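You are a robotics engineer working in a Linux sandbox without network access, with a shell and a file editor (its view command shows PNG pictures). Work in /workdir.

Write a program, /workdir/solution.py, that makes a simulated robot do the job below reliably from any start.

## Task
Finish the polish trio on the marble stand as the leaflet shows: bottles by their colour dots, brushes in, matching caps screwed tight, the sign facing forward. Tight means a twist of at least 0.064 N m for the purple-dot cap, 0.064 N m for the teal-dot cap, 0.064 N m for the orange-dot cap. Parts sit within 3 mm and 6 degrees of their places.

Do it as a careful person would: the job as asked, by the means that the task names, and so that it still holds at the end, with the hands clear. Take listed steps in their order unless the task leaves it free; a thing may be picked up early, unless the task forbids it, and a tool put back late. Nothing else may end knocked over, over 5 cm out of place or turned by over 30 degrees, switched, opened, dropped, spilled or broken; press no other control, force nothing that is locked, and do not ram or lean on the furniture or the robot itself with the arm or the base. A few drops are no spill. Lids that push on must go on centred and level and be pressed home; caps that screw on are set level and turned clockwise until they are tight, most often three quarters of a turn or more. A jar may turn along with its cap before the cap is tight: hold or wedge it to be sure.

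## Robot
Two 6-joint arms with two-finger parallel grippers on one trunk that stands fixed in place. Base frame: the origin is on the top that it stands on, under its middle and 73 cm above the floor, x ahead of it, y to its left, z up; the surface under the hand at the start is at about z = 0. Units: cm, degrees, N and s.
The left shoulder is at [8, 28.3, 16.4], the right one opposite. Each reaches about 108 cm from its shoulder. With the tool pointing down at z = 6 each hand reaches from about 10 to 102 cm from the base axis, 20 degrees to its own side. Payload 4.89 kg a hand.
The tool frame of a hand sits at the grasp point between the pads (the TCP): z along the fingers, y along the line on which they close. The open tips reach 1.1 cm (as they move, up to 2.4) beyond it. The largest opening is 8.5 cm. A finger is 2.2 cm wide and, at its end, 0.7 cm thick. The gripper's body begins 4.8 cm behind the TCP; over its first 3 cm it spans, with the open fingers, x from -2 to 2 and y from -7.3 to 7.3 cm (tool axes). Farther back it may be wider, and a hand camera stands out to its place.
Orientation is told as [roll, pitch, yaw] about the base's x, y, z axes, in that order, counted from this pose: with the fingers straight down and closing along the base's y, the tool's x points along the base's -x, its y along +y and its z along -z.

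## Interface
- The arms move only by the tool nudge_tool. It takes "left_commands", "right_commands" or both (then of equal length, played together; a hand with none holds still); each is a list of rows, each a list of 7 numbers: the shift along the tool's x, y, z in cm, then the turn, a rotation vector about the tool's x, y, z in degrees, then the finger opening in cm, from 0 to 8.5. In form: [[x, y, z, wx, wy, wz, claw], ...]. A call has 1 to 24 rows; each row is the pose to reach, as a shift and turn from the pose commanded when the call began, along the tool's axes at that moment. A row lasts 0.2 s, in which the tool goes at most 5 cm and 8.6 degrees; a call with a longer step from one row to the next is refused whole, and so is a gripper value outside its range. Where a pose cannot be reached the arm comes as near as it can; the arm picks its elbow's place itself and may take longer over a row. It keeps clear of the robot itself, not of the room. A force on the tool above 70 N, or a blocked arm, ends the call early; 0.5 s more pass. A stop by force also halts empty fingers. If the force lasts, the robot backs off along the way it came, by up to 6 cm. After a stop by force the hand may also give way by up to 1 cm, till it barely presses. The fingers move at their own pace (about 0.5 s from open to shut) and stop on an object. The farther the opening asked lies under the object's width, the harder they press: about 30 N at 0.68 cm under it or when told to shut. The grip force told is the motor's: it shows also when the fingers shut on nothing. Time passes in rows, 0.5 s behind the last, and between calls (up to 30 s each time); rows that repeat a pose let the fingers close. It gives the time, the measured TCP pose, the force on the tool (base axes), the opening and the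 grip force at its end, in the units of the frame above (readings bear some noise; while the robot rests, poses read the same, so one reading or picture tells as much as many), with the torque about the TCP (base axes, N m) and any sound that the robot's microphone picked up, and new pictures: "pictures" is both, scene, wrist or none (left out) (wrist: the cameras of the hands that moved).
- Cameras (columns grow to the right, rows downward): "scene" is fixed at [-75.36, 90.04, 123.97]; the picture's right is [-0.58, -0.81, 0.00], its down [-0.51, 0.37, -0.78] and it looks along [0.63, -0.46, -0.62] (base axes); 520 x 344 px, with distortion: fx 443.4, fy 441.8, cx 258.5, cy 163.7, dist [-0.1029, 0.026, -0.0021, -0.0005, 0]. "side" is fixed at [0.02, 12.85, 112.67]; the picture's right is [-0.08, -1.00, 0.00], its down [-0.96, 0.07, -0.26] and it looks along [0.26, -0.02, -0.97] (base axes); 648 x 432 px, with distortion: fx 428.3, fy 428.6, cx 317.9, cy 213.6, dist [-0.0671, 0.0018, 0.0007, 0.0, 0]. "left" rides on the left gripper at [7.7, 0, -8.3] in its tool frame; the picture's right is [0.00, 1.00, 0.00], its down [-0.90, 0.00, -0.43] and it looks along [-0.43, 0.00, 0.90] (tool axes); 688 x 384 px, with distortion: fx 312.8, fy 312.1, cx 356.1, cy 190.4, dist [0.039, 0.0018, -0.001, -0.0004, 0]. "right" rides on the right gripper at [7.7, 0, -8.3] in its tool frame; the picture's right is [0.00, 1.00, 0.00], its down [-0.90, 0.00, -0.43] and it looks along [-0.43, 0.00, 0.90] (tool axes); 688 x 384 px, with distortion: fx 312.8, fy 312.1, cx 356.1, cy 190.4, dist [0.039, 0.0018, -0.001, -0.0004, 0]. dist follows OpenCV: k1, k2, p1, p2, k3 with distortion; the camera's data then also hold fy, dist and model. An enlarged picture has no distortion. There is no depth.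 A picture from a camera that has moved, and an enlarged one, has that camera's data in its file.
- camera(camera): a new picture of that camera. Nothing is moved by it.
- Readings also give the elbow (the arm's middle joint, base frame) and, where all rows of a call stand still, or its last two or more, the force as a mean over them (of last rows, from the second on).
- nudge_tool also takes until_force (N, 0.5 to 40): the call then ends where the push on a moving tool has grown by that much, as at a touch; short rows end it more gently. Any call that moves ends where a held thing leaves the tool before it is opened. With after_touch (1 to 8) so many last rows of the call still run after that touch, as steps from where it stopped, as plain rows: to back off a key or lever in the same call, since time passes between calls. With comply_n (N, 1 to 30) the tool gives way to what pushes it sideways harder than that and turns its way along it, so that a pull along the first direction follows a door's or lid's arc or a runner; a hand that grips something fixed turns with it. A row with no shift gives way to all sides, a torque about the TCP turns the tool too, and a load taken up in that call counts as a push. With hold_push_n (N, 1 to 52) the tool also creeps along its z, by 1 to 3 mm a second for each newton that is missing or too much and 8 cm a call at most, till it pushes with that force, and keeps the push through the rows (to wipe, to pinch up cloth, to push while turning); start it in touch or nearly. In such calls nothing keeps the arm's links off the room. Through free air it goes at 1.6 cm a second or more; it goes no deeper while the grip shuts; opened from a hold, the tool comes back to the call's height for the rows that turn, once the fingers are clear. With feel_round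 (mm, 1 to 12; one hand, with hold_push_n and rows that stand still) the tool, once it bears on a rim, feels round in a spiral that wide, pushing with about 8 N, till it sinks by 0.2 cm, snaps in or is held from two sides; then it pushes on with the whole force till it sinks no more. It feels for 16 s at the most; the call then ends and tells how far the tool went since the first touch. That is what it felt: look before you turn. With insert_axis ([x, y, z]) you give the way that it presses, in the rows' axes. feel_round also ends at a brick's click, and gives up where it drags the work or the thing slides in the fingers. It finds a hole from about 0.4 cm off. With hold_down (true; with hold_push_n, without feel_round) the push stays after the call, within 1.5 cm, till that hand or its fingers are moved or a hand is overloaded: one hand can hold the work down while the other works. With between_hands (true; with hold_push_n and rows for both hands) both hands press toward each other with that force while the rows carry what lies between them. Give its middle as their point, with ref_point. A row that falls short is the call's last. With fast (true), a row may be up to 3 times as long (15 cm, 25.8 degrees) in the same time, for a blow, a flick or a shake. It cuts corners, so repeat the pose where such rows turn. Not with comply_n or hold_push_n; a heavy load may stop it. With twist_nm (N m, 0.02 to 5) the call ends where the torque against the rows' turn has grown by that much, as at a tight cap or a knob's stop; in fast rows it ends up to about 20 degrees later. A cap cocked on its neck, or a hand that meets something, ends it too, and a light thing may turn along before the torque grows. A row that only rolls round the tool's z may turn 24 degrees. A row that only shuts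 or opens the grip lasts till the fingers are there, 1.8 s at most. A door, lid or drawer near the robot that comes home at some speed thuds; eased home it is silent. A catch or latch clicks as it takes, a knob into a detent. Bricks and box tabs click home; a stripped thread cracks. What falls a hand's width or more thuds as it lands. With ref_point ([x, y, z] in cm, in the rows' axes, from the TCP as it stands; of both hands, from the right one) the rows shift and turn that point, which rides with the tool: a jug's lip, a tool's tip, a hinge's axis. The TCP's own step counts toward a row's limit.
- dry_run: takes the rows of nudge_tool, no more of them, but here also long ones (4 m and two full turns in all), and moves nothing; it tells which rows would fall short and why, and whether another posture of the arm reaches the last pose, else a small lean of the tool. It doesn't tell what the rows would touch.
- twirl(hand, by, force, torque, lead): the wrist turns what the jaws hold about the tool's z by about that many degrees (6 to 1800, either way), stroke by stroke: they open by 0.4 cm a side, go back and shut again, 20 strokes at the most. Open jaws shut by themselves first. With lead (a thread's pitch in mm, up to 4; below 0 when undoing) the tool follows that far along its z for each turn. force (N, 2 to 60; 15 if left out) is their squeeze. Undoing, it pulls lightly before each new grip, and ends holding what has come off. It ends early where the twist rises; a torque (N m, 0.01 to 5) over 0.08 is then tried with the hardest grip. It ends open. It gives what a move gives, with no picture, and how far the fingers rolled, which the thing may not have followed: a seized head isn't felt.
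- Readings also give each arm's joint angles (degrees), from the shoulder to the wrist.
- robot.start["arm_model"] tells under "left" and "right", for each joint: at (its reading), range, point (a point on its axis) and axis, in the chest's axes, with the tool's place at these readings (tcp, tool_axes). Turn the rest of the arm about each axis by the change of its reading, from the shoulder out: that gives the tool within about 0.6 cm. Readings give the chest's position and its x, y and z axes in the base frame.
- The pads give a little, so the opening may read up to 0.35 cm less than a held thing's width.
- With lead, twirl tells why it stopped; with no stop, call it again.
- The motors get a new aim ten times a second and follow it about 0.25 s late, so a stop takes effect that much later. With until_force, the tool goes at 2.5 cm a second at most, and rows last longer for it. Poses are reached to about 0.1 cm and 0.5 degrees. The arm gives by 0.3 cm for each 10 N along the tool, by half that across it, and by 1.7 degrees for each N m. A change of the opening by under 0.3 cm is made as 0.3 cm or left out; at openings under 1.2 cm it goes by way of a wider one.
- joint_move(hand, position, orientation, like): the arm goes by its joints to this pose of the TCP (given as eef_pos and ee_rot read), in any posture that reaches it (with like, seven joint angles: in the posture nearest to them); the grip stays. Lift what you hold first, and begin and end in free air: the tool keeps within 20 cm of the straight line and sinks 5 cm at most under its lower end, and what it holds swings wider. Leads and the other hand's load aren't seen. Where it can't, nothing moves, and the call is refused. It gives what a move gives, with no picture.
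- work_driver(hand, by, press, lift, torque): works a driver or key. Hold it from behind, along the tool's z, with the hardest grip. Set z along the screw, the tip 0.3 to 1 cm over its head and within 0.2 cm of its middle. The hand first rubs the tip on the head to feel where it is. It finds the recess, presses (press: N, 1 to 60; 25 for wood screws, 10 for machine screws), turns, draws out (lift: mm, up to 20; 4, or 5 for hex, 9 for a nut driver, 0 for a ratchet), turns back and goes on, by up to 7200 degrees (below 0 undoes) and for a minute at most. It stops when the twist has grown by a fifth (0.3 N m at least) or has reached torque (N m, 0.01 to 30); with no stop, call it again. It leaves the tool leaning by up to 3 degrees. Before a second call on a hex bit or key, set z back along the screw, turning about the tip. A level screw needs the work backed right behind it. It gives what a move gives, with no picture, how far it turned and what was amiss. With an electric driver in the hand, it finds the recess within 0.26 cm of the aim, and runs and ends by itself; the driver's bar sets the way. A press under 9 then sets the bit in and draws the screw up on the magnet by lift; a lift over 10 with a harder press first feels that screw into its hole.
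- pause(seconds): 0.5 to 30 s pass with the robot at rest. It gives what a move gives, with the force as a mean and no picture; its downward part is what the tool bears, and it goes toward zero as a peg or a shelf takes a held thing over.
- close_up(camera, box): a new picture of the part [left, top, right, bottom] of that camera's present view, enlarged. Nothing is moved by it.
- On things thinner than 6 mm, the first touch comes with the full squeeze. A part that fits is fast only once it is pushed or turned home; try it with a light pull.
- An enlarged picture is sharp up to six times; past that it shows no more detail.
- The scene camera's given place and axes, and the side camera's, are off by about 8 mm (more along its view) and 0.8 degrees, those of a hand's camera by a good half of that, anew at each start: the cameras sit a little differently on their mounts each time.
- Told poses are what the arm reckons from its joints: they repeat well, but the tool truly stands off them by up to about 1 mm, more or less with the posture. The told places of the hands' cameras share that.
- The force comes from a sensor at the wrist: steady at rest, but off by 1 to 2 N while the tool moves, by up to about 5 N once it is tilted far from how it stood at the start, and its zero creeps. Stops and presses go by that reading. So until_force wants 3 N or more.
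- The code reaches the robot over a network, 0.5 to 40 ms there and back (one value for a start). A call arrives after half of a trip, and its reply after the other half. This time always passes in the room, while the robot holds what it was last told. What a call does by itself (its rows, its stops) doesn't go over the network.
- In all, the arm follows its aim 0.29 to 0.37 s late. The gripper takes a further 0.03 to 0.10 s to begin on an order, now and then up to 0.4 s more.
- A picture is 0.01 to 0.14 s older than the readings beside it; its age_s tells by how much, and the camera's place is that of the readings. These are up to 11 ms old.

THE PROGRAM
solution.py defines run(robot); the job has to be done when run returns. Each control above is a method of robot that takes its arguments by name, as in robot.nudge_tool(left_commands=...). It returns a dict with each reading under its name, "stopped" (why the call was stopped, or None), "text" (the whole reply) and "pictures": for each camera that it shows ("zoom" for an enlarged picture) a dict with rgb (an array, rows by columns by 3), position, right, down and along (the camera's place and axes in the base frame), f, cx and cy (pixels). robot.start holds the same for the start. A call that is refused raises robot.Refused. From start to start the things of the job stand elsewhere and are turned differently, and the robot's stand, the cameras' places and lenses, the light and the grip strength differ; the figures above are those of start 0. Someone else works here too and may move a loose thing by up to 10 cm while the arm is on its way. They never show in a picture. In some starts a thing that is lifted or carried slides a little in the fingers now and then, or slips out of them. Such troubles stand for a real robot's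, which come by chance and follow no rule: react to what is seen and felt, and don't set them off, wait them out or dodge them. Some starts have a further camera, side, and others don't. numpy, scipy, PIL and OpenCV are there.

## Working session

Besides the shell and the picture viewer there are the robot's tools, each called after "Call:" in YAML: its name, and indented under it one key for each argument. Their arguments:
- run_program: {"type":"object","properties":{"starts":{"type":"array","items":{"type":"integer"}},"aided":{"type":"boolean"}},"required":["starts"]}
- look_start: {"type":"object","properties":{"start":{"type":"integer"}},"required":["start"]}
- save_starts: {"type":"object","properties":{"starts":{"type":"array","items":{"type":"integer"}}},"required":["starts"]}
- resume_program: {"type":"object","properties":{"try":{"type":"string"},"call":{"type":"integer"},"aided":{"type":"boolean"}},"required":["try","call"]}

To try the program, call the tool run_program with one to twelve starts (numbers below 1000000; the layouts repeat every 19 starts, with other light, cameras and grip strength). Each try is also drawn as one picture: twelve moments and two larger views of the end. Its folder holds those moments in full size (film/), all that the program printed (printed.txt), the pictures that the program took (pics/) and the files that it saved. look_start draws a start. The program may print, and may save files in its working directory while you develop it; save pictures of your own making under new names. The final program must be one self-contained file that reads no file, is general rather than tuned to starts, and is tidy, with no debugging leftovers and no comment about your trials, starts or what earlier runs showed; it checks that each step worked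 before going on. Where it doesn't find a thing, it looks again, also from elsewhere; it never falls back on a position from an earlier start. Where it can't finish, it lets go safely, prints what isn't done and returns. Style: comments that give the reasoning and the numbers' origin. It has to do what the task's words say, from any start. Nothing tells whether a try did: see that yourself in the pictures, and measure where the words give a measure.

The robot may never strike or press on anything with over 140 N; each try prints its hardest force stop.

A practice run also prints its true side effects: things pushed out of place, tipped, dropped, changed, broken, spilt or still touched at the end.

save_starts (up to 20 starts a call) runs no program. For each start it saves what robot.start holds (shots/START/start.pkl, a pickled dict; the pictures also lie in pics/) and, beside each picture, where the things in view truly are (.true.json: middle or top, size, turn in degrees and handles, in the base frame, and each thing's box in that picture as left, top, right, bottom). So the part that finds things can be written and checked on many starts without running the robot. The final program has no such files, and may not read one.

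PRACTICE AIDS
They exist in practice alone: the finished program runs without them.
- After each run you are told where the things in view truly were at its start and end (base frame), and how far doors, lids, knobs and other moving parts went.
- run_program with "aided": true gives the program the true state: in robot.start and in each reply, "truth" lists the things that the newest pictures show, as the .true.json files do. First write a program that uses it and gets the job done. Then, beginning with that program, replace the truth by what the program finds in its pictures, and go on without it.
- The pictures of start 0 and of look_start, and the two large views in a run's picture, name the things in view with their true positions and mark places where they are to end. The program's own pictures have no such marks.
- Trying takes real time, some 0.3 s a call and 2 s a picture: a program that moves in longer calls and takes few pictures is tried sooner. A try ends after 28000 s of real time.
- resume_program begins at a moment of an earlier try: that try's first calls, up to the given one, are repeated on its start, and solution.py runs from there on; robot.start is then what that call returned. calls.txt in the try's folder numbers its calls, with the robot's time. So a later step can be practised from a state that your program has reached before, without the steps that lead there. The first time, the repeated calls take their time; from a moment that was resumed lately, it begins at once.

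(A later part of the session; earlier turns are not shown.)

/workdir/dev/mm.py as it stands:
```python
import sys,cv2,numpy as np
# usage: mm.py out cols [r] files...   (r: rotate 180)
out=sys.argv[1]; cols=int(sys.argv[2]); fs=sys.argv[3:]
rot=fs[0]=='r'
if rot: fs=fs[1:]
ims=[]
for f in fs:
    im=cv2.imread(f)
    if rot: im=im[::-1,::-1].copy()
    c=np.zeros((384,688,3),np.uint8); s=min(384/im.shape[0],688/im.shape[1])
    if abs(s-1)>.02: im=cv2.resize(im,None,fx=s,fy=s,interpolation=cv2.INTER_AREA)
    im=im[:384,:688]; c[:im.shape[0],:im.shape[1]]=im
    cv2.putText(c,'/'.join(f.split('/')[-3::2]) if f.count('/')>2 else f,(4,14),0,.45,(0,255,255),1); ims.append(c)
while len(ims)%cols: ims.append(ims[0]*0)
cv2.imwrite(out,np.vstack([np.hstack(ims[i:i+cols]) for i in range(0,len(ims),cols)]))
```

```bash
cd /workdir; ls runs/025_start1023/pics | tail -12; sed -n 255,300p runs/025_start1023/calls.txt | tr '\n' ';'; P=runs/025_start1023/pics; python3 dev/mm.py /tmp/a.png 3 $P/134_zoom.png $P/164_zoom.png $P/188_zoom.png $P/190_zoom.png $P/227_zoom.png $P/229_zoom.png $P/261_zoom.png $P/263_zoom.png $P/267_zoom.png
```

```text
734_zoom.json
734_zoom.png
736_zoom.json
736_zoom.png
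738_zoom.json
738_zoom.png
751_zoom.json
751_zoom.png
753_zoom.json
753_zoom.png
755_zoom.json
755_zoom.png
255 566.5 s close_up;256 569.8 s nudge_tool;257 569.8 s close_up;258 575.3 s nudge_tool;259 575.3 s close_up;260 581.3 s nudge_tool;261 586.6 s nudge_tool;262 586.6 s close_up;263 588.9 s nudge_tool;264 591.0 s nudge_tool;265 591.0 s close_up;266 596.6 s nudge_tool;267 597.5 s nudge_tool;268 598.4 s nudge_tool;269 599.3 s nudge_tool;270 601.2 s nudge_tool;271 605.1 s nudge_tool;272 608.1 s nudge_tool;273 610.5 s nudge_tool;274 611.5 s nudge_tool;275 612.3 s nudge_tool;276 613.2 s nudge_tool;277 618.7 s nudge_tool;278 621.5 s nudge_tool;279 668.6 s twirl;280 669.7 s nudge_tool;281 671.6 s nudge_tool;282 673.1 s nudge_tool;283 673.1 s close_up;284 676.5 s nudge_tool;285 676.5 s close_up;286 679.6 s nudge_tool;287 679.6 s close_up;288 697.4 s nudge_tool;289 702.5 s nudge_tool;290 702.5 s close_up;291 708.0 s nudge_tool;292 708.9 s nudge_tool;293 709.8 s nudge_tool;294 710.7 s nudge_tool;295 712.7 s nudge_tool;296 716.6 s nudge_tool;297 718.7 s nudge_tool;298 724.2 s nudge_tool;299 725.5 s nudge_tool;300 726.4 s nudge_tool;
```

View /tmp/a.png

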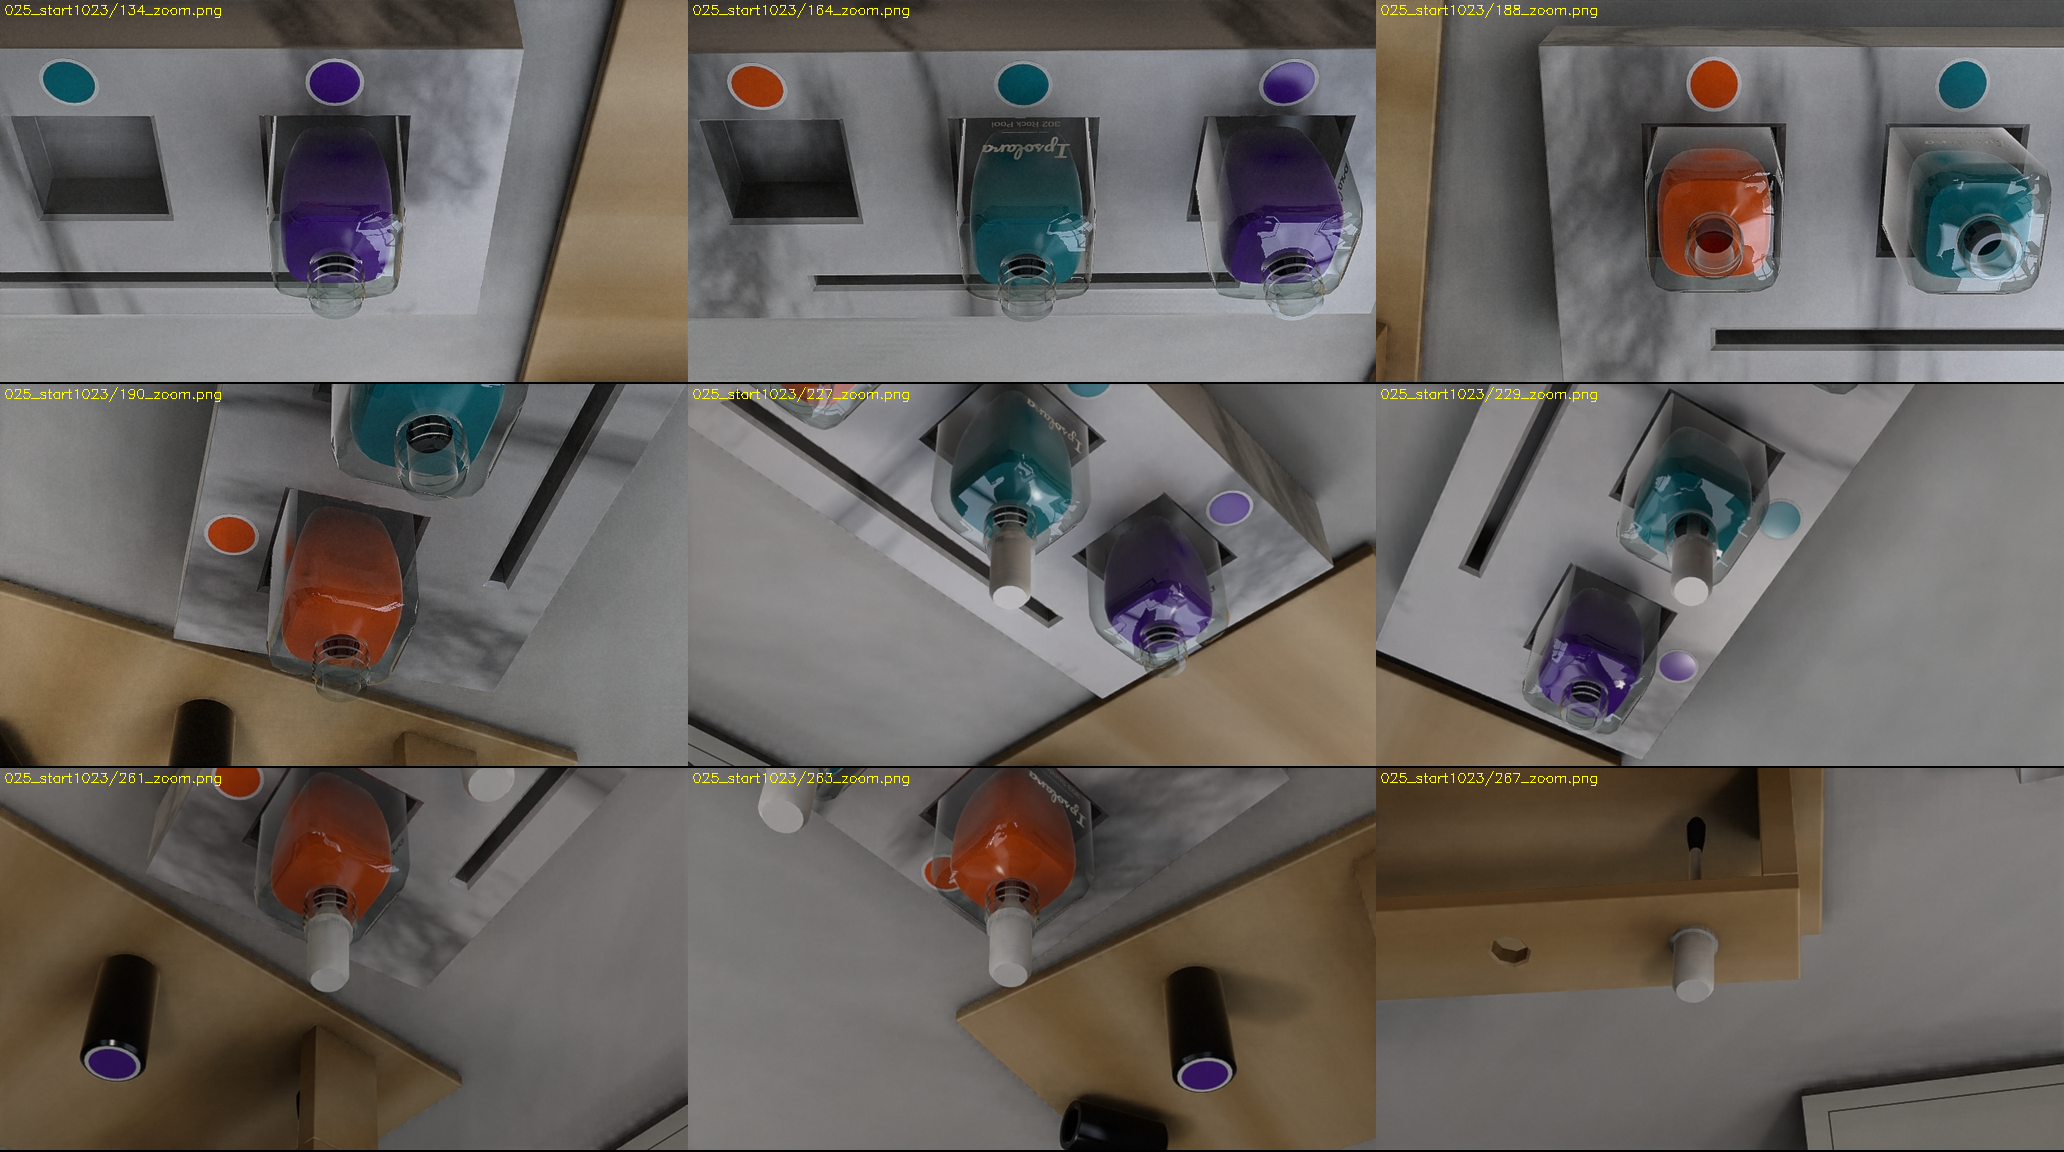

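```bash
cd /workdir; ls runs/025_start1023/pics | grep png | awk -F_ '$1>=279 && $1<=330' | tr '\n' ' '; echo; ls runs/025_start1007/pics | grep png | awk -F_ '$1>=200 && $1<=480' | tr '\n' ' '; grep -n twirl runs/025_start1007/calls.txt
```

```text
279_zoom.png 298_zoom.png 301_zoom.png 303_zoom.png 306_zoom.png 309_zoom.png 329_zoom.png 
200_zoom.png 202_zoom.png 204_zoom.png 206_zoom.png 210_zoom.png 230_zoom.png 232_zoom.png 234_zoom.png 237_zoom.png 239_zoom.png 241_zoom.png 243_zoom.png 248_zoom.png 267_zoom.png 269_zoom.png 271_zoom.png 274_zoom.png 276_zoom.png 278_zoom.png 280_zoom.png 283_zoom.png 303_zoom.png 305_zoom.png 307_zoom.png 311_zoom.png 315_zoom.png 334_zoom.png 336_zoom.png 338_zoom.png 342_zoom.png 358_zoom.png 360_zoom.png 363_zoom.png 367_zoom.png 379_zoom.png 381_zoom.png 383_zoom.png 385_zoom.png 389_zoom.png 409_zoom.png 411_zoom.png 413_zoom.png 416_zoom.png 434_zoom.png 436_zoom.png 438_zoom.png 442_zoom.png 451_zoom.png 454_zoom.png 456_zoom.png 458_left.png 460_left.png 462_left.png 464_left.png 467_right.png 469_right.png 471_right.png 473_right.png 475_zoom.png 477_zoom.png 479_zoom.png 284:284 650.6 s twirl
354:354 872.2 s twirl
564:564 1332.3 s twirl
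```

```bash
cd /workdir; P=runs/025_start1023/pics; Q=runs/025_start1007/pics; python3 dev/mm.py /tmp/a.png 3 $P/298_zoom.png $P/301_zoom.png $P/309_zoom.png $Q/303_zoom.png $Q/305_zoom.png $Q/311_zoom.png $Q/438_zoom.png $Q/442_zoom.png $Q/451_zoom.png
```

```text
(no output)
```

View /tmp/a.png

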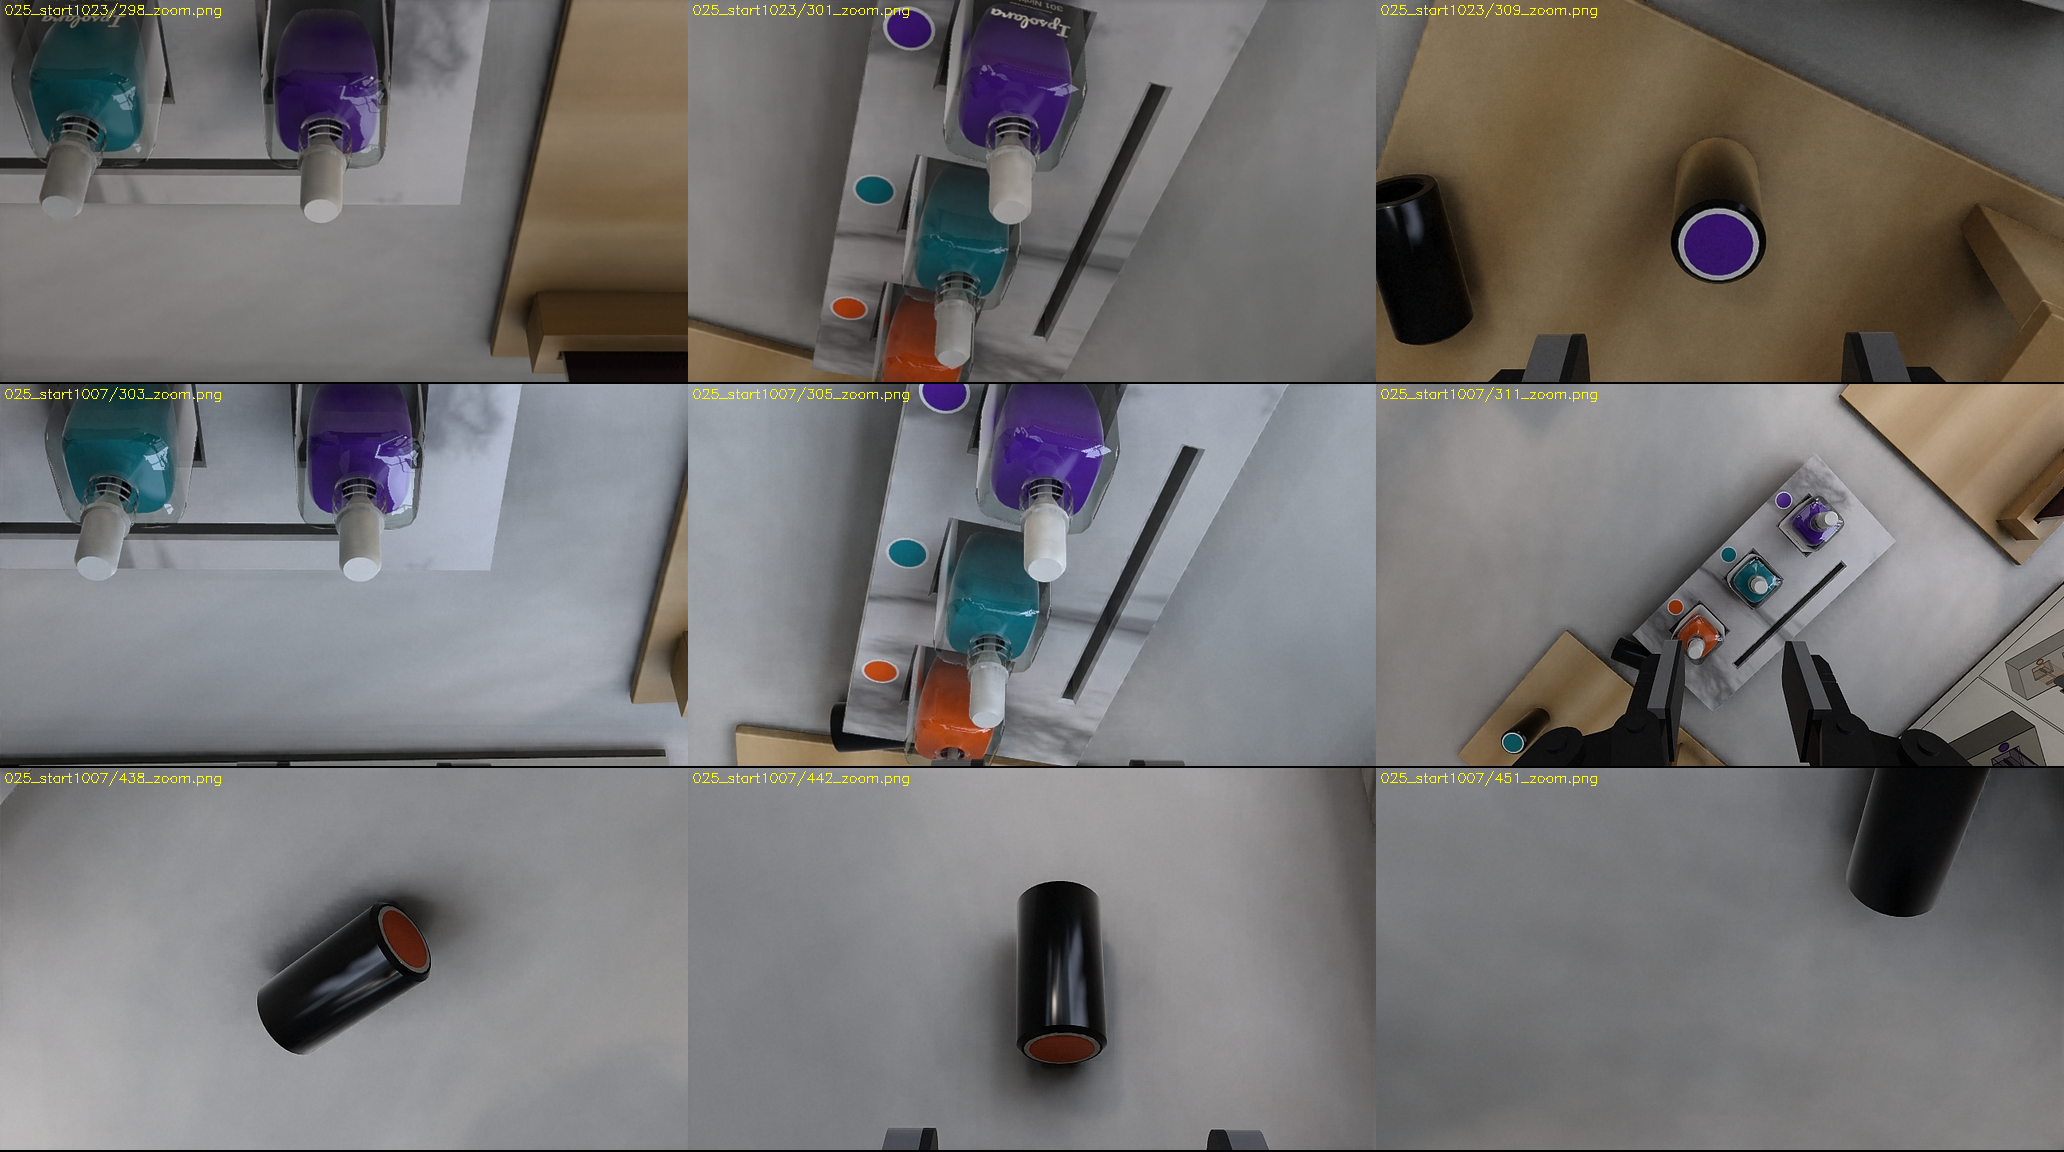

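Call:
run_program:
  starts: [1008,1009,1010,1012,1014,1017,1018,1021,1025]

```text
start 1008: the program ran to its end; ended at 1369 s after 546 calls; force stops 0; side effects: none; picture: runs/026_start1008/film.png
truly, at the start (base frame, cm): open polish bottle middle [28.6, 12.3, 3.3], turned -81.0 degrees; polish brush middle [38.5, -21.3, 4.4], turned -90.0 degrees; open polish bottle middle [26.9, 23.6, 3.3], turned -175.0 degrees; polish brush middle [38.5, -25.5, 4.4], turned -90.0 degrees; open polish bottle middle [21.7, 10.6, 3.3], turned -155.0 degrees; polish brush middle [38.5, -29.7, 4.4], turned -90.0 degrees; header sign middle [35.5, 16.4, 6.4], turned -89.0 degrees; purple-dot cap middle [35.5, -16.4, 1.3], turned 146.0 degrees; teal-dot cap middle [19.3, -17.0, 1.0], turned -96.0 degrees; orange-dot cap middle [26.6, -38.3, 1.0], turned 78.0 degrees; leaflet middle [56.6, -0.8, 13.3], turned -86.0 degrees; leaflet middle [58.4, 56.5, 13.3], turned -90.0 degrees; swatch stick middle [39.9, 34.8, 1.8], turned -89.0 degrees; knurled knob middle [38.5, 47.5, 0.7], turned -90.0 degrees; swatch stick middle [36.3, 34.8, 1.8], turned -90.0 degrees; swatch stick middle [32.6, 34.8, 1.8], turned -91.0 degrees
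truly, at the end (base frame, cm): open polish bottle middle [29.9, 0.6, 4.1], turned -90.0 degrees; polish brush middle [29.9, 0.7, 5.3], turned -37.0 degrees; open polish bottle middle [29.9, -4.9, 4.1], turned 179.0 degrees; polish brush middle [30.0, -10.6, 5.3], turned -80.0 degrees; open polish bottle middle [29.9, -10.6, 4.1], turned 178.0 degrees; polish brush middle [29.9, -4.9, 5.3], turned -41.0 degrees; header sign middle [33.9, -5.0, 7.2], turned -90.0 degrees; purple-dot cap middle [29.9, 0.6, 7.5], turned -74.0 degrees; teal-dot cap middle [29.9, -4.9, 7.5], turned -120.0 degrees; orange-dot cap middle [29.9, -10.6, 7.5], turned 89.0 degrees
The polish trio is finished.

start 1009: the program ran to its end; ended at 1332 s after 557 calls; force stops 0; side effects: none; picture: runs/026_start1009/film.png
truly, at the start (base frame, cm): open polish bottle middle [31.2, 13.9, 3.3], turned 172.0 degrees; polish brush middle [39.4, -21.9, 4.4], turned -83.0 degrees; open polish bottle middle [33.5, 22.3, 3.3], turned -94.0 degrees; polish brush middle [40.0, -26.0, 4.4], turned -83.0 degrees; open polish bottle middle [18.3, 13.4, 2.7], turned 169.0 degrees; polish brush middle [40.5, -30.2, 4.4], turned -83.0 degrees; header sign middle [41.6, 18.4, 6.4], turned -88.0 degrees; purple-dot cap middle [34.6, -16.3, 1.0], turned 123.0 degrees; teal-dot cap middle [28.3, -27.6, 2.5], turned -83.0 degrees; orange-dot cap middle [7.8, -22.4, 1.0], turned -139.0 degrees; leaflet middle [59.3, -3.0, 13.3], turned -88.0 degrees; leaflet middle [58.4, 56.5, 13.3], turned -90.0 degrees; swatch stick middle [39.9, 34.8, 1.8], turned -89.0 degrees; marble bottle stand middle [31.0, -5.0, 1.4], turned -90.0 degrees; swatch stick middle [36.3, 34.8, 1.8], turned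 -90.0 degrees; brush rack middle [35.0, -26.7, 2.9], turned -83.0 degrees
truly, at the end (base frame, cm): open polish bottle middle [29.8, 0.7, 4.1], turned 179.0 degrees; polish brush middle [29.9, 0.7, 5.3], turned -83.0 degrees; open polish bottle middle [29.9, -5.0, 4.1], turned -91.0 degrees; polish brush middle [29.9, -10.5, 5.3], turned -69.0 degrees; open polish bottle middle [29.9, -10.6, 4.1], turned 178.0 degrees; polish brush middle [29.9, -5.0, 5.3], turned -15.0 degrees; header sign middle [33.6, -5.0, 7.2], turned -90.0 degrees; purple-dot cap middle [29.8, 0.7, 7.5], turned -71.0 degrees; teal-dot cap middle [29.9, -5.0, 7.5], turned 81.0 degrees; orange-dot cap middle [29.9, -10.6, 7.5], turned -147.0 degrees
The polish trio is finished.

start 1010: the program ran to its end; ended at 1899 s after 876 calls; force stops 0; side effects: none; picture: runs/026_start1010/film.png
truly, at the start (base frame, cm): open polish bottle middle [37.8, 14.5, 3.3], turned 25.0 degrees; polish brush middle [39.6, -22.6, 4.4], turned -94.0 degrees; open polish bottle middle [35.3, 19.9, 3.3], turned -96.0 degrees; polish brush middle [39.3, -26.8, 4.4], turned -94.0 degrees; open polish bottle middle [21.9, 21.4, 2.7], turned -95.0 degrees; polish brush middle [39.0, -31.0, 4.4], turned -94.0 degrees; header sign middle [43.3, 15.8, 6.4], turned -90.0 degrees; purple-dot cap middle [32.1, -21.8, 2.5], turned -94.0 degrees; teal-dot cap middle [15.8, -23.3, 1.0], turned 103.0 degrees; orange-dot cap middle [31.0, -37.7, 1.0], turned 31.0 degrees; leaflet middle [58.9, -1.5, 13.3], turned -91.0 degrees; leaflet middle [58.4, 56.5, 13.3], turned -90.0 degrees; swatch stick middle [39.9, 34.8, 1.8], turned -89.0 degrees; swatch stick middle [36.3, 34.8, 1.8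], turned -90.0 degrees; knurled knob middle [38.5, 47.5, 0.7], turned -90.0 degrees; swatch stick middle [32.6, 34.8, 1.8], turned -91.0 degrees
truly, at the end (base frame, cm): open polish bottle middle [30.0, 0.5, 4.1], turned 0.0 degrees; polish brush middle [30.0, 0.6, 5.3], turned -78.0 degrees; open polish bottle middle [30.0, -5.0, 4.1], turned -95.0 degrees; polish brush middle [30.0, -10.6, 5.3], turned 0.0 degrees; open polish bottle middle [30.0, -10.6, 4.1], turned -94.0 degrees; polish brush middle [30.0, -5.1, 5.3], turned -60.0 degrees; header sign middle [43.3, 15.8, 6.4], turned -90.0 degrees; purple-dot cap middle [38.1, -25.8, 2.5], turned -87.0 degrees; teal-dot cap middle [30.0, -5.0, 7.5], turned -132.0 degrees; orange-dot cap middle [30.0, -10.6, 7.5], turned -120.0 degrees
Trying again: the teal bottle: it came to rest 1.7 cm too high
Trying again: the purple cap is gone: the fingers shut to 1.33 cm, not 1.96 cm
Trying again: no cap is in reach
Trying again: no cap is in reach
Trying again: no cap is in reach
Trying again: no cap is in reach
Trying again: no cap is in reach
Trying again: no cap is in reach
Trying again: no cap is in reach
Trying again: no cap is in reach
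Not done: the cap for the purple bottle; straightening the teal bottle; straightening the orange bottle; straightening the purple bottle; the sign; standing the sign upright

start 1012: the program ran to its end; ended at 1210 s after 514 calls; force stops 0; side effects: none; picture: runs/026_start1012/film.png
truly, at the start (base frame, cm): open polish bottle middle [28.7, 16.6, 3.3], turned -74.0 degrees; polish brush middle [29.8, -15.9, 4.4], turned -96.0 degrees; open polish bottle middle [23.5, 25.1, 3.3], turned 114.0 degrees; polish brush middle [29.4, -20.1, 4.4], turned -96.0 degrees; open polish bottle middle [22.2, 14.6, 3.3], turned 159.0 degrees; polish brush middle [28.9, -24.3, 4.4], turned -96.0 degrees; header sign middle [35.1, 21.6, 6.4], turned -82.0 degrees; purple-dot cap middle [22.4, -14.8, 2.5], turned -96.0 degrees; teal-dot cap middle [16.7, -16.6, 1.6], turned -126.0 degrees; orange-dot cap middle [25.4, -25.2, 1.6], turned -180.0 degrees; leaflet middle [56.9, -10.5, 13.3], turned -92.0 degrees; leaflet middle [58.4, 61.5, 13.3], turned -90.0 degrees; swatch stick middle [39.9, 39.8, 1.8], turned -89.0 degrees; knurled knob middle [38.5, 52.5, 0.7], turned -90.0 degrees; swatch stick middle [36.3, 39.8, 1.8], turned -90.0 degrees; swatch stick middle [32.6, 39.8, 1.8], turned -91.0 degrees
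truly, at the end (base frame, cm): open polish bottle middle [30.0, 5.6, 4.1], turned -89.0 degrees; polish brush middle [29.9, 5.6, 5.3], turned -48.0 degrees; open polish bottle middle [30.0, -0.1, 4.1], turned 89.0 degrees; polish brush middle [30.0, -5.6, 5.3], turned -78.0 degrees; open polish bottle middle [30.0, -5.6, 4.1], turned 178.0 degrees; polish brush middle [30.0, -0.1, 5.3], turned -66.0 degrees; header sign middle [34.1, -0.1, 7.2], turned -90.0 degrees; purple-dot cap middle [30.0, 5.6, 7.5], turned 87.0 degrees; teal-dot cap middle [30.0, -0.1, 7.5], turned -147.0 degrees; orange-dot cap middle [30.0, -5.6, 7.5], turned 98.0 degrees
The polish trio is finished.

start 1014: the program ran to its end; ended at 1534 s after 625 calls; force stops 0; side effects: none; picture: runs/026_start1014/film.png
truly, at the start (base frame, cm): open polish bottle middle [30.2, 8.8, 3.3], turned 153.0 degrees; open polish bottle middle [33.4, 19.0, 3.3], turned 13.0 degrees; polish brush middle [38.5, -25.5, 4.4], turned -90.0 degrees; open polish bottle middle [20.6, 12.3, 2.7], turned 123.0 degrees; header sign middle [41.7, 15.8, 6.4], turned -91.0 degrees; purple-dot cap middle [29.4, -15.5, 1.0], turned 90.0 degrees; teal-dot cap middle [24.0, -26.1, 1.6], turned 64.0 degrees; orange-dot cap middle [37.2, -38.8, 1.0], turned -80.0 degrees; leaflet middle [62.5, -5.5, 13.3], turned -89.0 degrees; swatch stick middle [39.9, 34.8, 1.8], turned -89.0 degrees; swatch stick middle [36.3, 34.8, 1.8], turned -90.0 degrees; swatch stick middle [32.6, 34.8, 1.8], turned -91.0 degrees; bottle board middle [34.7, 15.9, 1.3], turned -91.0 degrees; leaflet middle [58.4, 56.5, 13.3], turned -90.0 degrees; swatch stick middle [29.4, 34.8, 1.8], turned -89.0 degrees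; stick rest middle [31.0, 35.0, 0.8], turned -90.0 degrees
truly, at the end (base frame, cm): open polish bottle middle [30.0, 0.5, 4.1], turned -180.0 degrees; polish brush middle [30.0, 0.5, 5.3], turned -45.0 degrees; open polish bottle middle [30.0, -5.1, 4.1], turned 0.0 degrees; polish brush middle [30.0, -10.6, 5.3], turned -43.0 degrees; open polish bottle middle [30.0, -10.6, 4.1], turned 91.0 degrees; header sign middle [33.9, -5.1, 7.2], turned -90.0 degrees; purple-dot cap middle [30.0, 0.5, 7.5], turned 54.0 degrees; teal-dot cap middle [30.0, -5.1, 7.5], turned -100.0 degrees; orange-dot cap middle [30.0, -10.6, 7.5], turned -101.0 degrees
Trying again: the teal cap: it is no longer where it was
The polish trio is finished.

start 1017: the program ran to its end; ended at 1340 s after 577 calls; force stops 0; side effects: none; picture: runs/026_start1017/film.png
truly, at the start (base frame, cm): open polish bottle middle [35.5, 12.8, 3.3], turned -80.0 degrees; polish brush middle [37.8, -19.7, 4.4], turned -88.0 degrees; open polish bottle middle [34.7, 19.9, 3.3], turned 71.0 degrees; polish brush middle [38.0, -23.9, 4.4], turned -88.0 degrees; open polish bottle middle [15.6, 10.5, 2.7], turned 58.0 degrees; polish brush middle [38.1, -28.1, 4.4], turned -88.0 degrees; header sign middle [42.4, 17.0, 6.4], turned -88.0 degrees; purple-dot cap middle [32.8, -19.2, 1.6], turned -139.0 degrees; teal-dot cap middle [18.1, -21.7, 1.0], turned 70.0 degrees; orange-dot cap middle [17.2, -35.1, 1.0], turned -178.0 degrees; swatch stick middle [39.9, 34.8, 1.8], turned -89.0 degrees; leaflet middle [59.7, -1.4, 13.3], turned -82.0 degrees; swatch stick middle [36.3, 34.8, 1.8], turned -90.0 degrees; bottle board middle [35.4, 16.8, 1.3], turned -88.0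 degrees; swatch stick middle [32.6, 34.8, 1.8], turned -91.0 degrees; swatch stick middle [29.4, 34.8, 1.8], turned -89.0 degrees
truly, at the end (base frame, cm): open polish bottle middle [30.1, 0.5, 4.1], turned -90.0 degrees; polish brush middle [30.1, 0.6, 5.3], turned -39.0 degrees; open polish bottle middle [30.1, -5.0, 4.1], turned -1.0 degrees; polish brush middle [30.0, -10.6, 5.3], turned -63.0 degrees; open polish bottle middle [30.1, -10.6, 4.1], turned 89.0 degrees; header sign middle [34.0, -4.9, 7.2], turned -90.0 degrees; purple-dot cap middle [30.1, 0.5, 7.5], turned -97.0 degrees; teal-dot cap middle [30.1, -5.0, 7.5], turned 105.0 degrees; orange-dot cap middle [30.1, -10.6, 7.5], turned -119.0 degrees
The polish trio is finished.

start 1018: the program ran to its end; ended at 1347 s after 548 calls; force stops 0; side effects: none; picture: runs/026_start1018/film.png
truly, at the start (base frame, cm): open polish bottle middle [24.5, 24.2, 3.3], turned -54.0 degrees; polish brush middle [38.5, -11.3, 4.4], turned -90.0 degrees; open polish bottle middle [26.8, 32.7, 3.3], turned -96.0 degrees; polish brush middle [38.5, -15.5, 4.4], turned -90.0 degrees; open polish bottle middle [18.8, 3.4, 2.7], turned 93.0 degrees; polish brush middle [38.5, -19.7, 4.4], turned -90.0 degrees; header sign middle [34.8, 28.5, 6.4], turned -90.0 degrees; purple-dot cap middle [24.6, -8.1, 1.6], turned 22.0 degrees; teal-dot cap middle [18.2, -5.5, 1.0], turned 168.0 degrees; orange-dot cap middle [13.8, -12.5, 1.0], turned -35.0 degrees; leaflet middle [55.4, 10.8, 13.3], turned -91.0 degrees; marble bottle stand middle [31.0, 5.0, 1.4], turned -90.0 degrees; swatch stick middle [39.9, 44.8, 1.8], turned -89.0 degrees; swatch stick middle [36.3, 44.8, 1.8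], turned -90.0 degrees; swatch stick middle [32.6, 44.8, 1.8], turned -91.0 degrees; swatch stick middle [29.4, 44.8, 1.8], turned -89.0 degrees
truly, at the end (base frame, cm): open polish bottle middle [30.1, 10.6, 4.1], turned -89.0 degrees; polish brush middle [30.1, 10.6, 5.3], turned -45.0 degrees; open polish bottle middle [30.0, 5.1, 4.1], turned 180.0 degrees; polish brush middle [29.9, -0.6, 5.3], turned -85.0 degrees; open polish bottle middle [29.9, -0.7, 4.1], turned 89.0 degrees; polish brush middle [29.9, 5.0, 5.3], turned -53.0 degrees; header sign middle [33.9, 4.9, 7.2], turned -90.0 degrees; purple-dot cap middle [30.1, 10.6, 7.5], turned -94.0 degrees; teal-dot cap middle [30.0, 5.0, 7.5], turned 92.0 degrees; orange-dot cap middle [29.9, -0.7, 7.5], turned 158.0 degrees
The polish trio is finished.

start 1021: the program ran to its end; ended at 1440 s after 635 calls; force stops 0; side effects: none; picture: runs/026_start1021/film.png
truly, at the start (base frame, cm): open polish bottle middle [35.8, 14.7, 3.3], turned 99.0 degrees; polish brush middle [40.0, -16.7, 4.4], turned -92.0 degrees; open polish bottle middle [34.7, 21.9, 3.3], turned 125.0 degrees; polish brush middle [39.8, -20.9, 4.4], turned -92.0 degrees; open polish bottle middle [19.4, 26.0, 2.7], turned -47.0 degrees; polish brush middle [39.7, -25.1, 4.4], turned -92.0 degrees; header sign middle [42.2, 19.3, 6.4], turned -95.0 degrees; purple-dot cap middle [35.4, -17.9, 1.6], turned -157.0 degrees; teal-dot cap middle [15.1, -13.5, 1.0], turned -6.0 degrees; orange-dot cap middle [41.9, -32.9, 1.0], turned -71.0 degrees; leaflet middle [58.3, -9.3, 13.3], turned -93.0 degrees; swatch stick middle [39.9, 39.8, 1.8], turned -89.0 degrees; swatch stick middle [36.3, 39.8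, 1.8], turned -90.0 degrees; leaflet middle [58.4, 61.5, 13.3], turned -90.0 degrees; swatch stick middle [32.6, 39.8, 1.8], turned -91.0 degrees; knurled knob middle [38.5, 52.5, 0.7], turned -90.0 degrees
truly, at the end (base frame, cm): open polish bottle middle [30.0, 5.5, 4.1], turned 90.0 degrees; polish brush middle [30.0, 5.6, 5.3], turned -48.0 degrees; open polish bottle middle [30.1, -0.1, 4.1], turned 90.0 degrees; polish brush middle [30.0, -5.6, 5.3], turned -80.0 degrees; open polish bottle middle [30.1, -5.7, 4.1], turned -91.0 degrees; polish brush middle [30.1, 0.0, 5.3], turned -48.0 degrees; header sign middle [33.9, 0.0, 7.2], turned -90.0 degrees; purple-dot cap middle [30.0, 5.5, 7.5], turned 153.0 degrees; teal-dot cap middle [30.1, -0.1, 7.5], turned -90.0 degrees; orange-dot cap middle [30.1, -5.7, 7.5], turned -8.0 degrees
Trying again: the teal bottle is gone: the fingers shut to 2.2 cm, not 2.9 cm
The polish trio is finished.

start 1025: the program ran to its end; ended at 1302 s after 561 calls; force stops 0; side effects: none; picture: runs/026_start1025/film.png
truly, at the start (base frame, cm): open polish bottle middle [30.3, 19.9, 3.3], turned 45.0 degrees; polish brush middle [39.1, -18.4, 4.4], turned -88.0 degrees; open polish bottle middle [29.4, 27.5, 3.3], turned -133.0 degrees; open polish bottle middle [12.3, 1.9, 2.7], turned -156.0 degrees; polish brush middle [39.4, -26.8, 4.4], turned -88.0 degrees; header sign middle [39.6, 21.2, 6.4], turned -100.0 degrees; purple-dot cap middle [36.1, -10.9, 1.0], turned -104.0 degrees; teal-dot cap middle [19.8, -18.5, 1.0], turned -67.0 degrees; orange-dot cap middle [27.9, -28.1, 1.6], turned 109.0 degrees; leaflet middle [58.4, 61.5, 13.3], turned -90.0 degrees; leaflet middle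 [60.3, -5.9, 13.3], turned -82.0 degrees; swatch stick middle [39.9, 39.8, 1.8], turned -89.0 degrees; knurled knob middle [38.5, 52.5, 0.7], turned -90.0 degrees; swatch stick middle [36.3, 39.8, 1.8], turned -90.0 degrees; swatch stick middle [32.6, 39.8, 1.8], turned -91.0 degrees; stick rest middle [31.0, 40.0, 0.8], turned -90.0 degrees
truly, at the end (base frame, cm): open polish bottle middle [30.1, 5.7, 4.1], turned 1.0 degrees; polish brush middle [30.1, 5.7, 5.3], turned -42.0 degrees; open polish bottle middle [30.0, 0.1, 4.1], turned -180.0 degrees; polish brush middle [30.1, -5.7, 5.3], turned -51.0 degrees; open polish bottle middle [30.1, -5.6, 4.1], turned -91.0 degrees; polish brush middle [30.0, 0.0, 5.3], turned -42.0 degrees; header sign middle [33.8, -0.1, 7.2], turned -90.0 degrees; purple-dot cap middle [30.1, 5.7, 7.5], turned 155.0 degrees; teal-dot cap middle [30.0, 0.1, 7.5], turned -13.0 degrees; orange-dot cap middle [30.1, -5.6, 7.5], turned -127.0 degrees
Trying again: the teal cap: no free way
The polish trio is finished.
```

```bash
cd /workdir; ls runs/026_start1010/pics | grep png | awk -F_ '$1>=330' | tr '\n' ' '; grep -n twirl runs/026_start1010/calls.txt; ls runs/026_start1010/film
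```

```text
330_zoom.png 333_zoom.png 336_zoom.png 346_zoom.png 348_zoom.png 350_zoom.png 352_left.png 354_left.png 356_left.png 358_left.png 362_right.png 364_right.png 366_right.png 368_right.png 370_zoom.png 372_zoom.png 376_zoom.png 378_zoom.png 380_zoom.png 382_zoom.png 385_zoom.png 387_zoom.png 389_zoom.png 391_zoom.png 393_zoom.png 395_zoom.png 397_zoom.png 399_zoom.png 401_zoom.png 403_zoom.png 405_zoom.png 408_zoom.png 410_zoom.png 412_zoom.png 414_zoom.png 416_zoom.png 418_zoom.png 420_zoom.png 422_zoom.png 424_zoom.png 426_zoom.png 428_zoom.png 430_zoom.png 432_zoom.png 434_zoom.png 437_zoom.png 439_zoom.png 441_zoom.png 443_zoom.png 445_zoom.png 447_zoom.png 449_zoom.png 451_zoom.png 453_zoom.png 455_zoom.png 457_zoom.png 459_zoom.png 461_zoom.png 465_zoom.png 480_zoom.png 483_zoom.png 485_zoom.png 487_zoom.png 491_zoom.png 513_zoom.png 515_zoom.png 518_zoom.png 521_zoom.png 523_zoom.png 525_zoom.png 527_zoom.png 530_zoom.png 546_zoom.png 548_zoom.png 550_zoom.png 552_zoom.png 555_zoom.png 575_zoom.png 578_zoom.png 580_zoom.png 582_right.png 584_right.png 586_right.png 588_right.png 592_left.png 594_left.png 596_left.png 598_left.png 600_zoom.png 602_zoom.png 605_zoom.png 607_zoom.png 609_zoom.png 611_zoom.png 613_zoom.png 615_zoom.png 617_zoom.png 619_zoom.png 621_zoom.png 623_zoom.png 625_zoom.png 627_left.png 629_left.png 631_left.png 633_left.png 638_right.png 640_right.png 642_right.png 644_right.png 646_zoom.png 648_zoom.png 650_zoom.png 652_zoom.png 654_zoom.png 656_zoom.png 658_zoom.png 660_zoom.png 662_zoom.png 664_zoom.png 666_zoom.png 668_zoom.png 670_zoom.png 674_right.png 676_right.png 678_right.png 680_right.png 683_left.png 685_left.png 687_left.png 689_left.png 691_zoom.png 693_zoom.png 695_zoom.png 697_zoom.png 699_zoom.png 701_zoom.png 703_zoom.png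 705_zoom.png 707_zoom.png 709_zoom.png 711_zoom.png 713_zoom.png 715_zoom.png 718_left.png 720_left.png 722_left.png 724_left.png 728_right.png 730_right.png 732_right.png 734_right.png 736_zoom.png 738_zoom.png 740_zoom.png 742_zoom.png 744_zoom.png 746_zoom.png 748_zoom.png 750_zoom.png 752_zoom.png 754_zoom.png 756_zoom.png 758_zoom.png 760_zoom.png 764_right.png 766_right.png 768_right.png 770_right.png 774_left.png 776_left.png 778_left.png 780_left.png 782_zoom.png 784_zoom.png 786_zoom.png 788_zoom.png 790_zoom.png 792_zoom.png 794_zoom.png 796_zoom.png 798_zoom.png 800_zoom.png 802_zoom.png 804_zoom.png 806_zoom.png 809_left.png 811_left.png 813_left.png 815_left.png 819_right.png 821_right.png 823_right.png 825_right.png 827_zoom.png 829_zoom.png 831_zoom.png 833_zoom.png 835_zoom.png 837_zoom.png 839_zoom.png 841_zoom.png 843_zoom.png 845_zoom.png 847_zoom.png 849_zoom.png 851_zoom.png 855_right.png 857_right.png 859_right.png 861_right.png 864_left.png 866_left.png 868_left.png 870_left.png 872_zoom.png 874_zoom.png 876_zoom.png 878_zoom.png 880_zoom.png 882_zoom.png 884_zoom.png 886_zoom.png 888_zoom.png 890_zoom.png 892_zoom.png 894_zoom.png 896_zoom.png 898_left.png 901_left.png 903_left.png 905_left.png 908_right.png 910_right.png 912_right.png 914_right.png 916_zoom.png 918_zoom.png 920_zoom.png 922_zoom.png 924_zoom.png 926_zoom.png 928_zoom.png 930_zoom.png 932_zoom.png 934_zoom.png 936_zoom.png 938_zoom.png 940_zoom.png 456:456 969.0 s twirl
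515:515 1145.2 s twirl
00_0s.png
01_50s.png
02_102s.png
03_154s.png
04_255s.png
05_400s.png
06_627s.png
07_822s.png
08_1037s.png
09_1214s.png
10_1548s.png
11_1899s.png
```

View /workdir/runs/026_start1010/film.png

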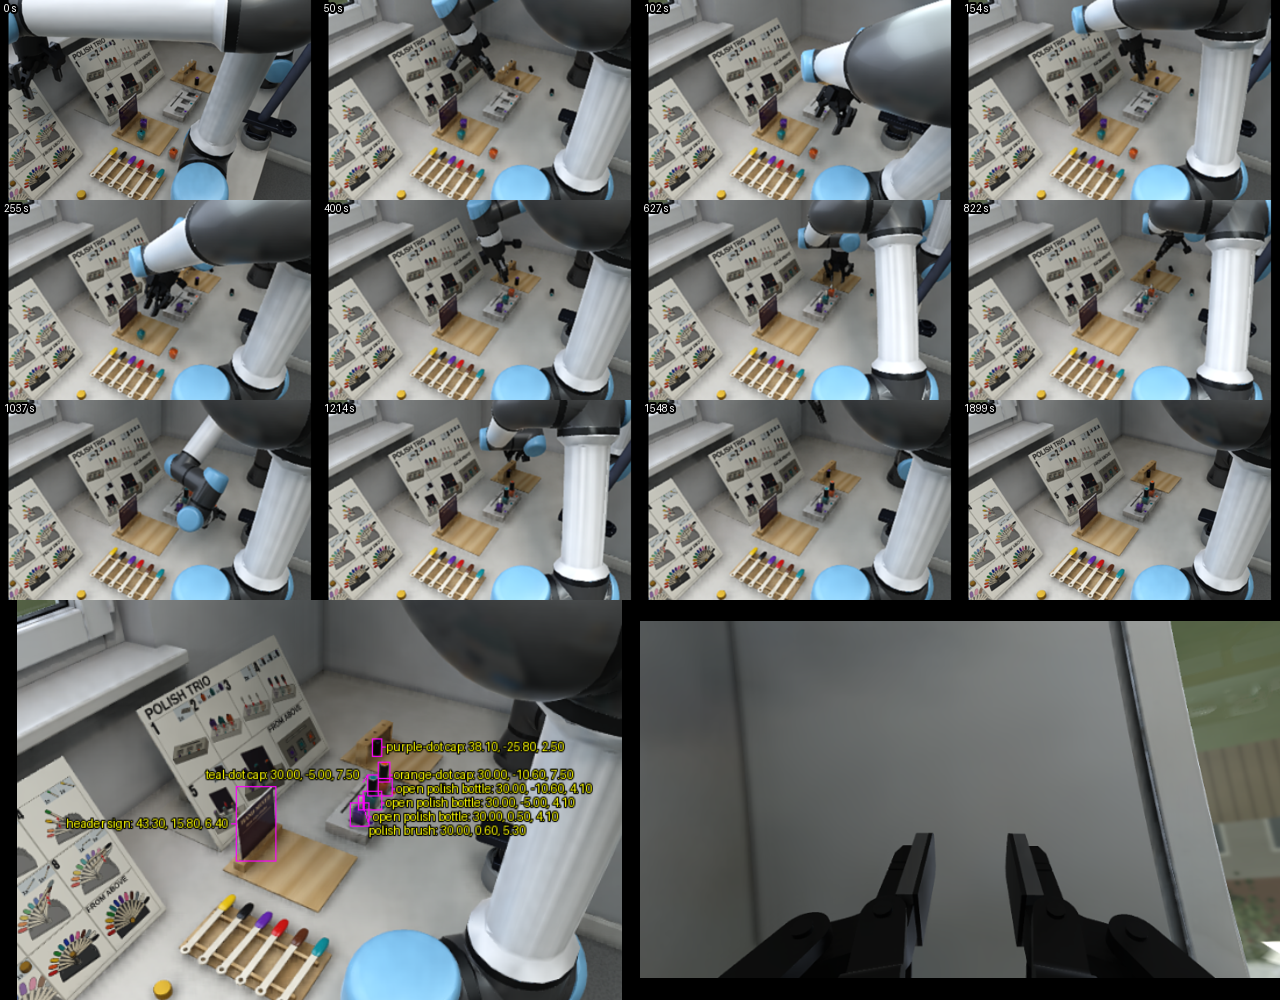

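```bash
cd /workdir; P=runs/026_start1010/pics; python3 dev/mm.py /tmp/a.png 3 $P/333_zoom.png $P/336_zoom.png $P/346_zoom.png $P/600_zoom.png $P/602_zoom.png $P/605_zoom.png $P/607_zoom.png $P/609_zoom.png $P/611_zoom.png $P/613_zoom.png $P/615_zoom.png $P/617_zoom.png
```

```text
(no output)
```

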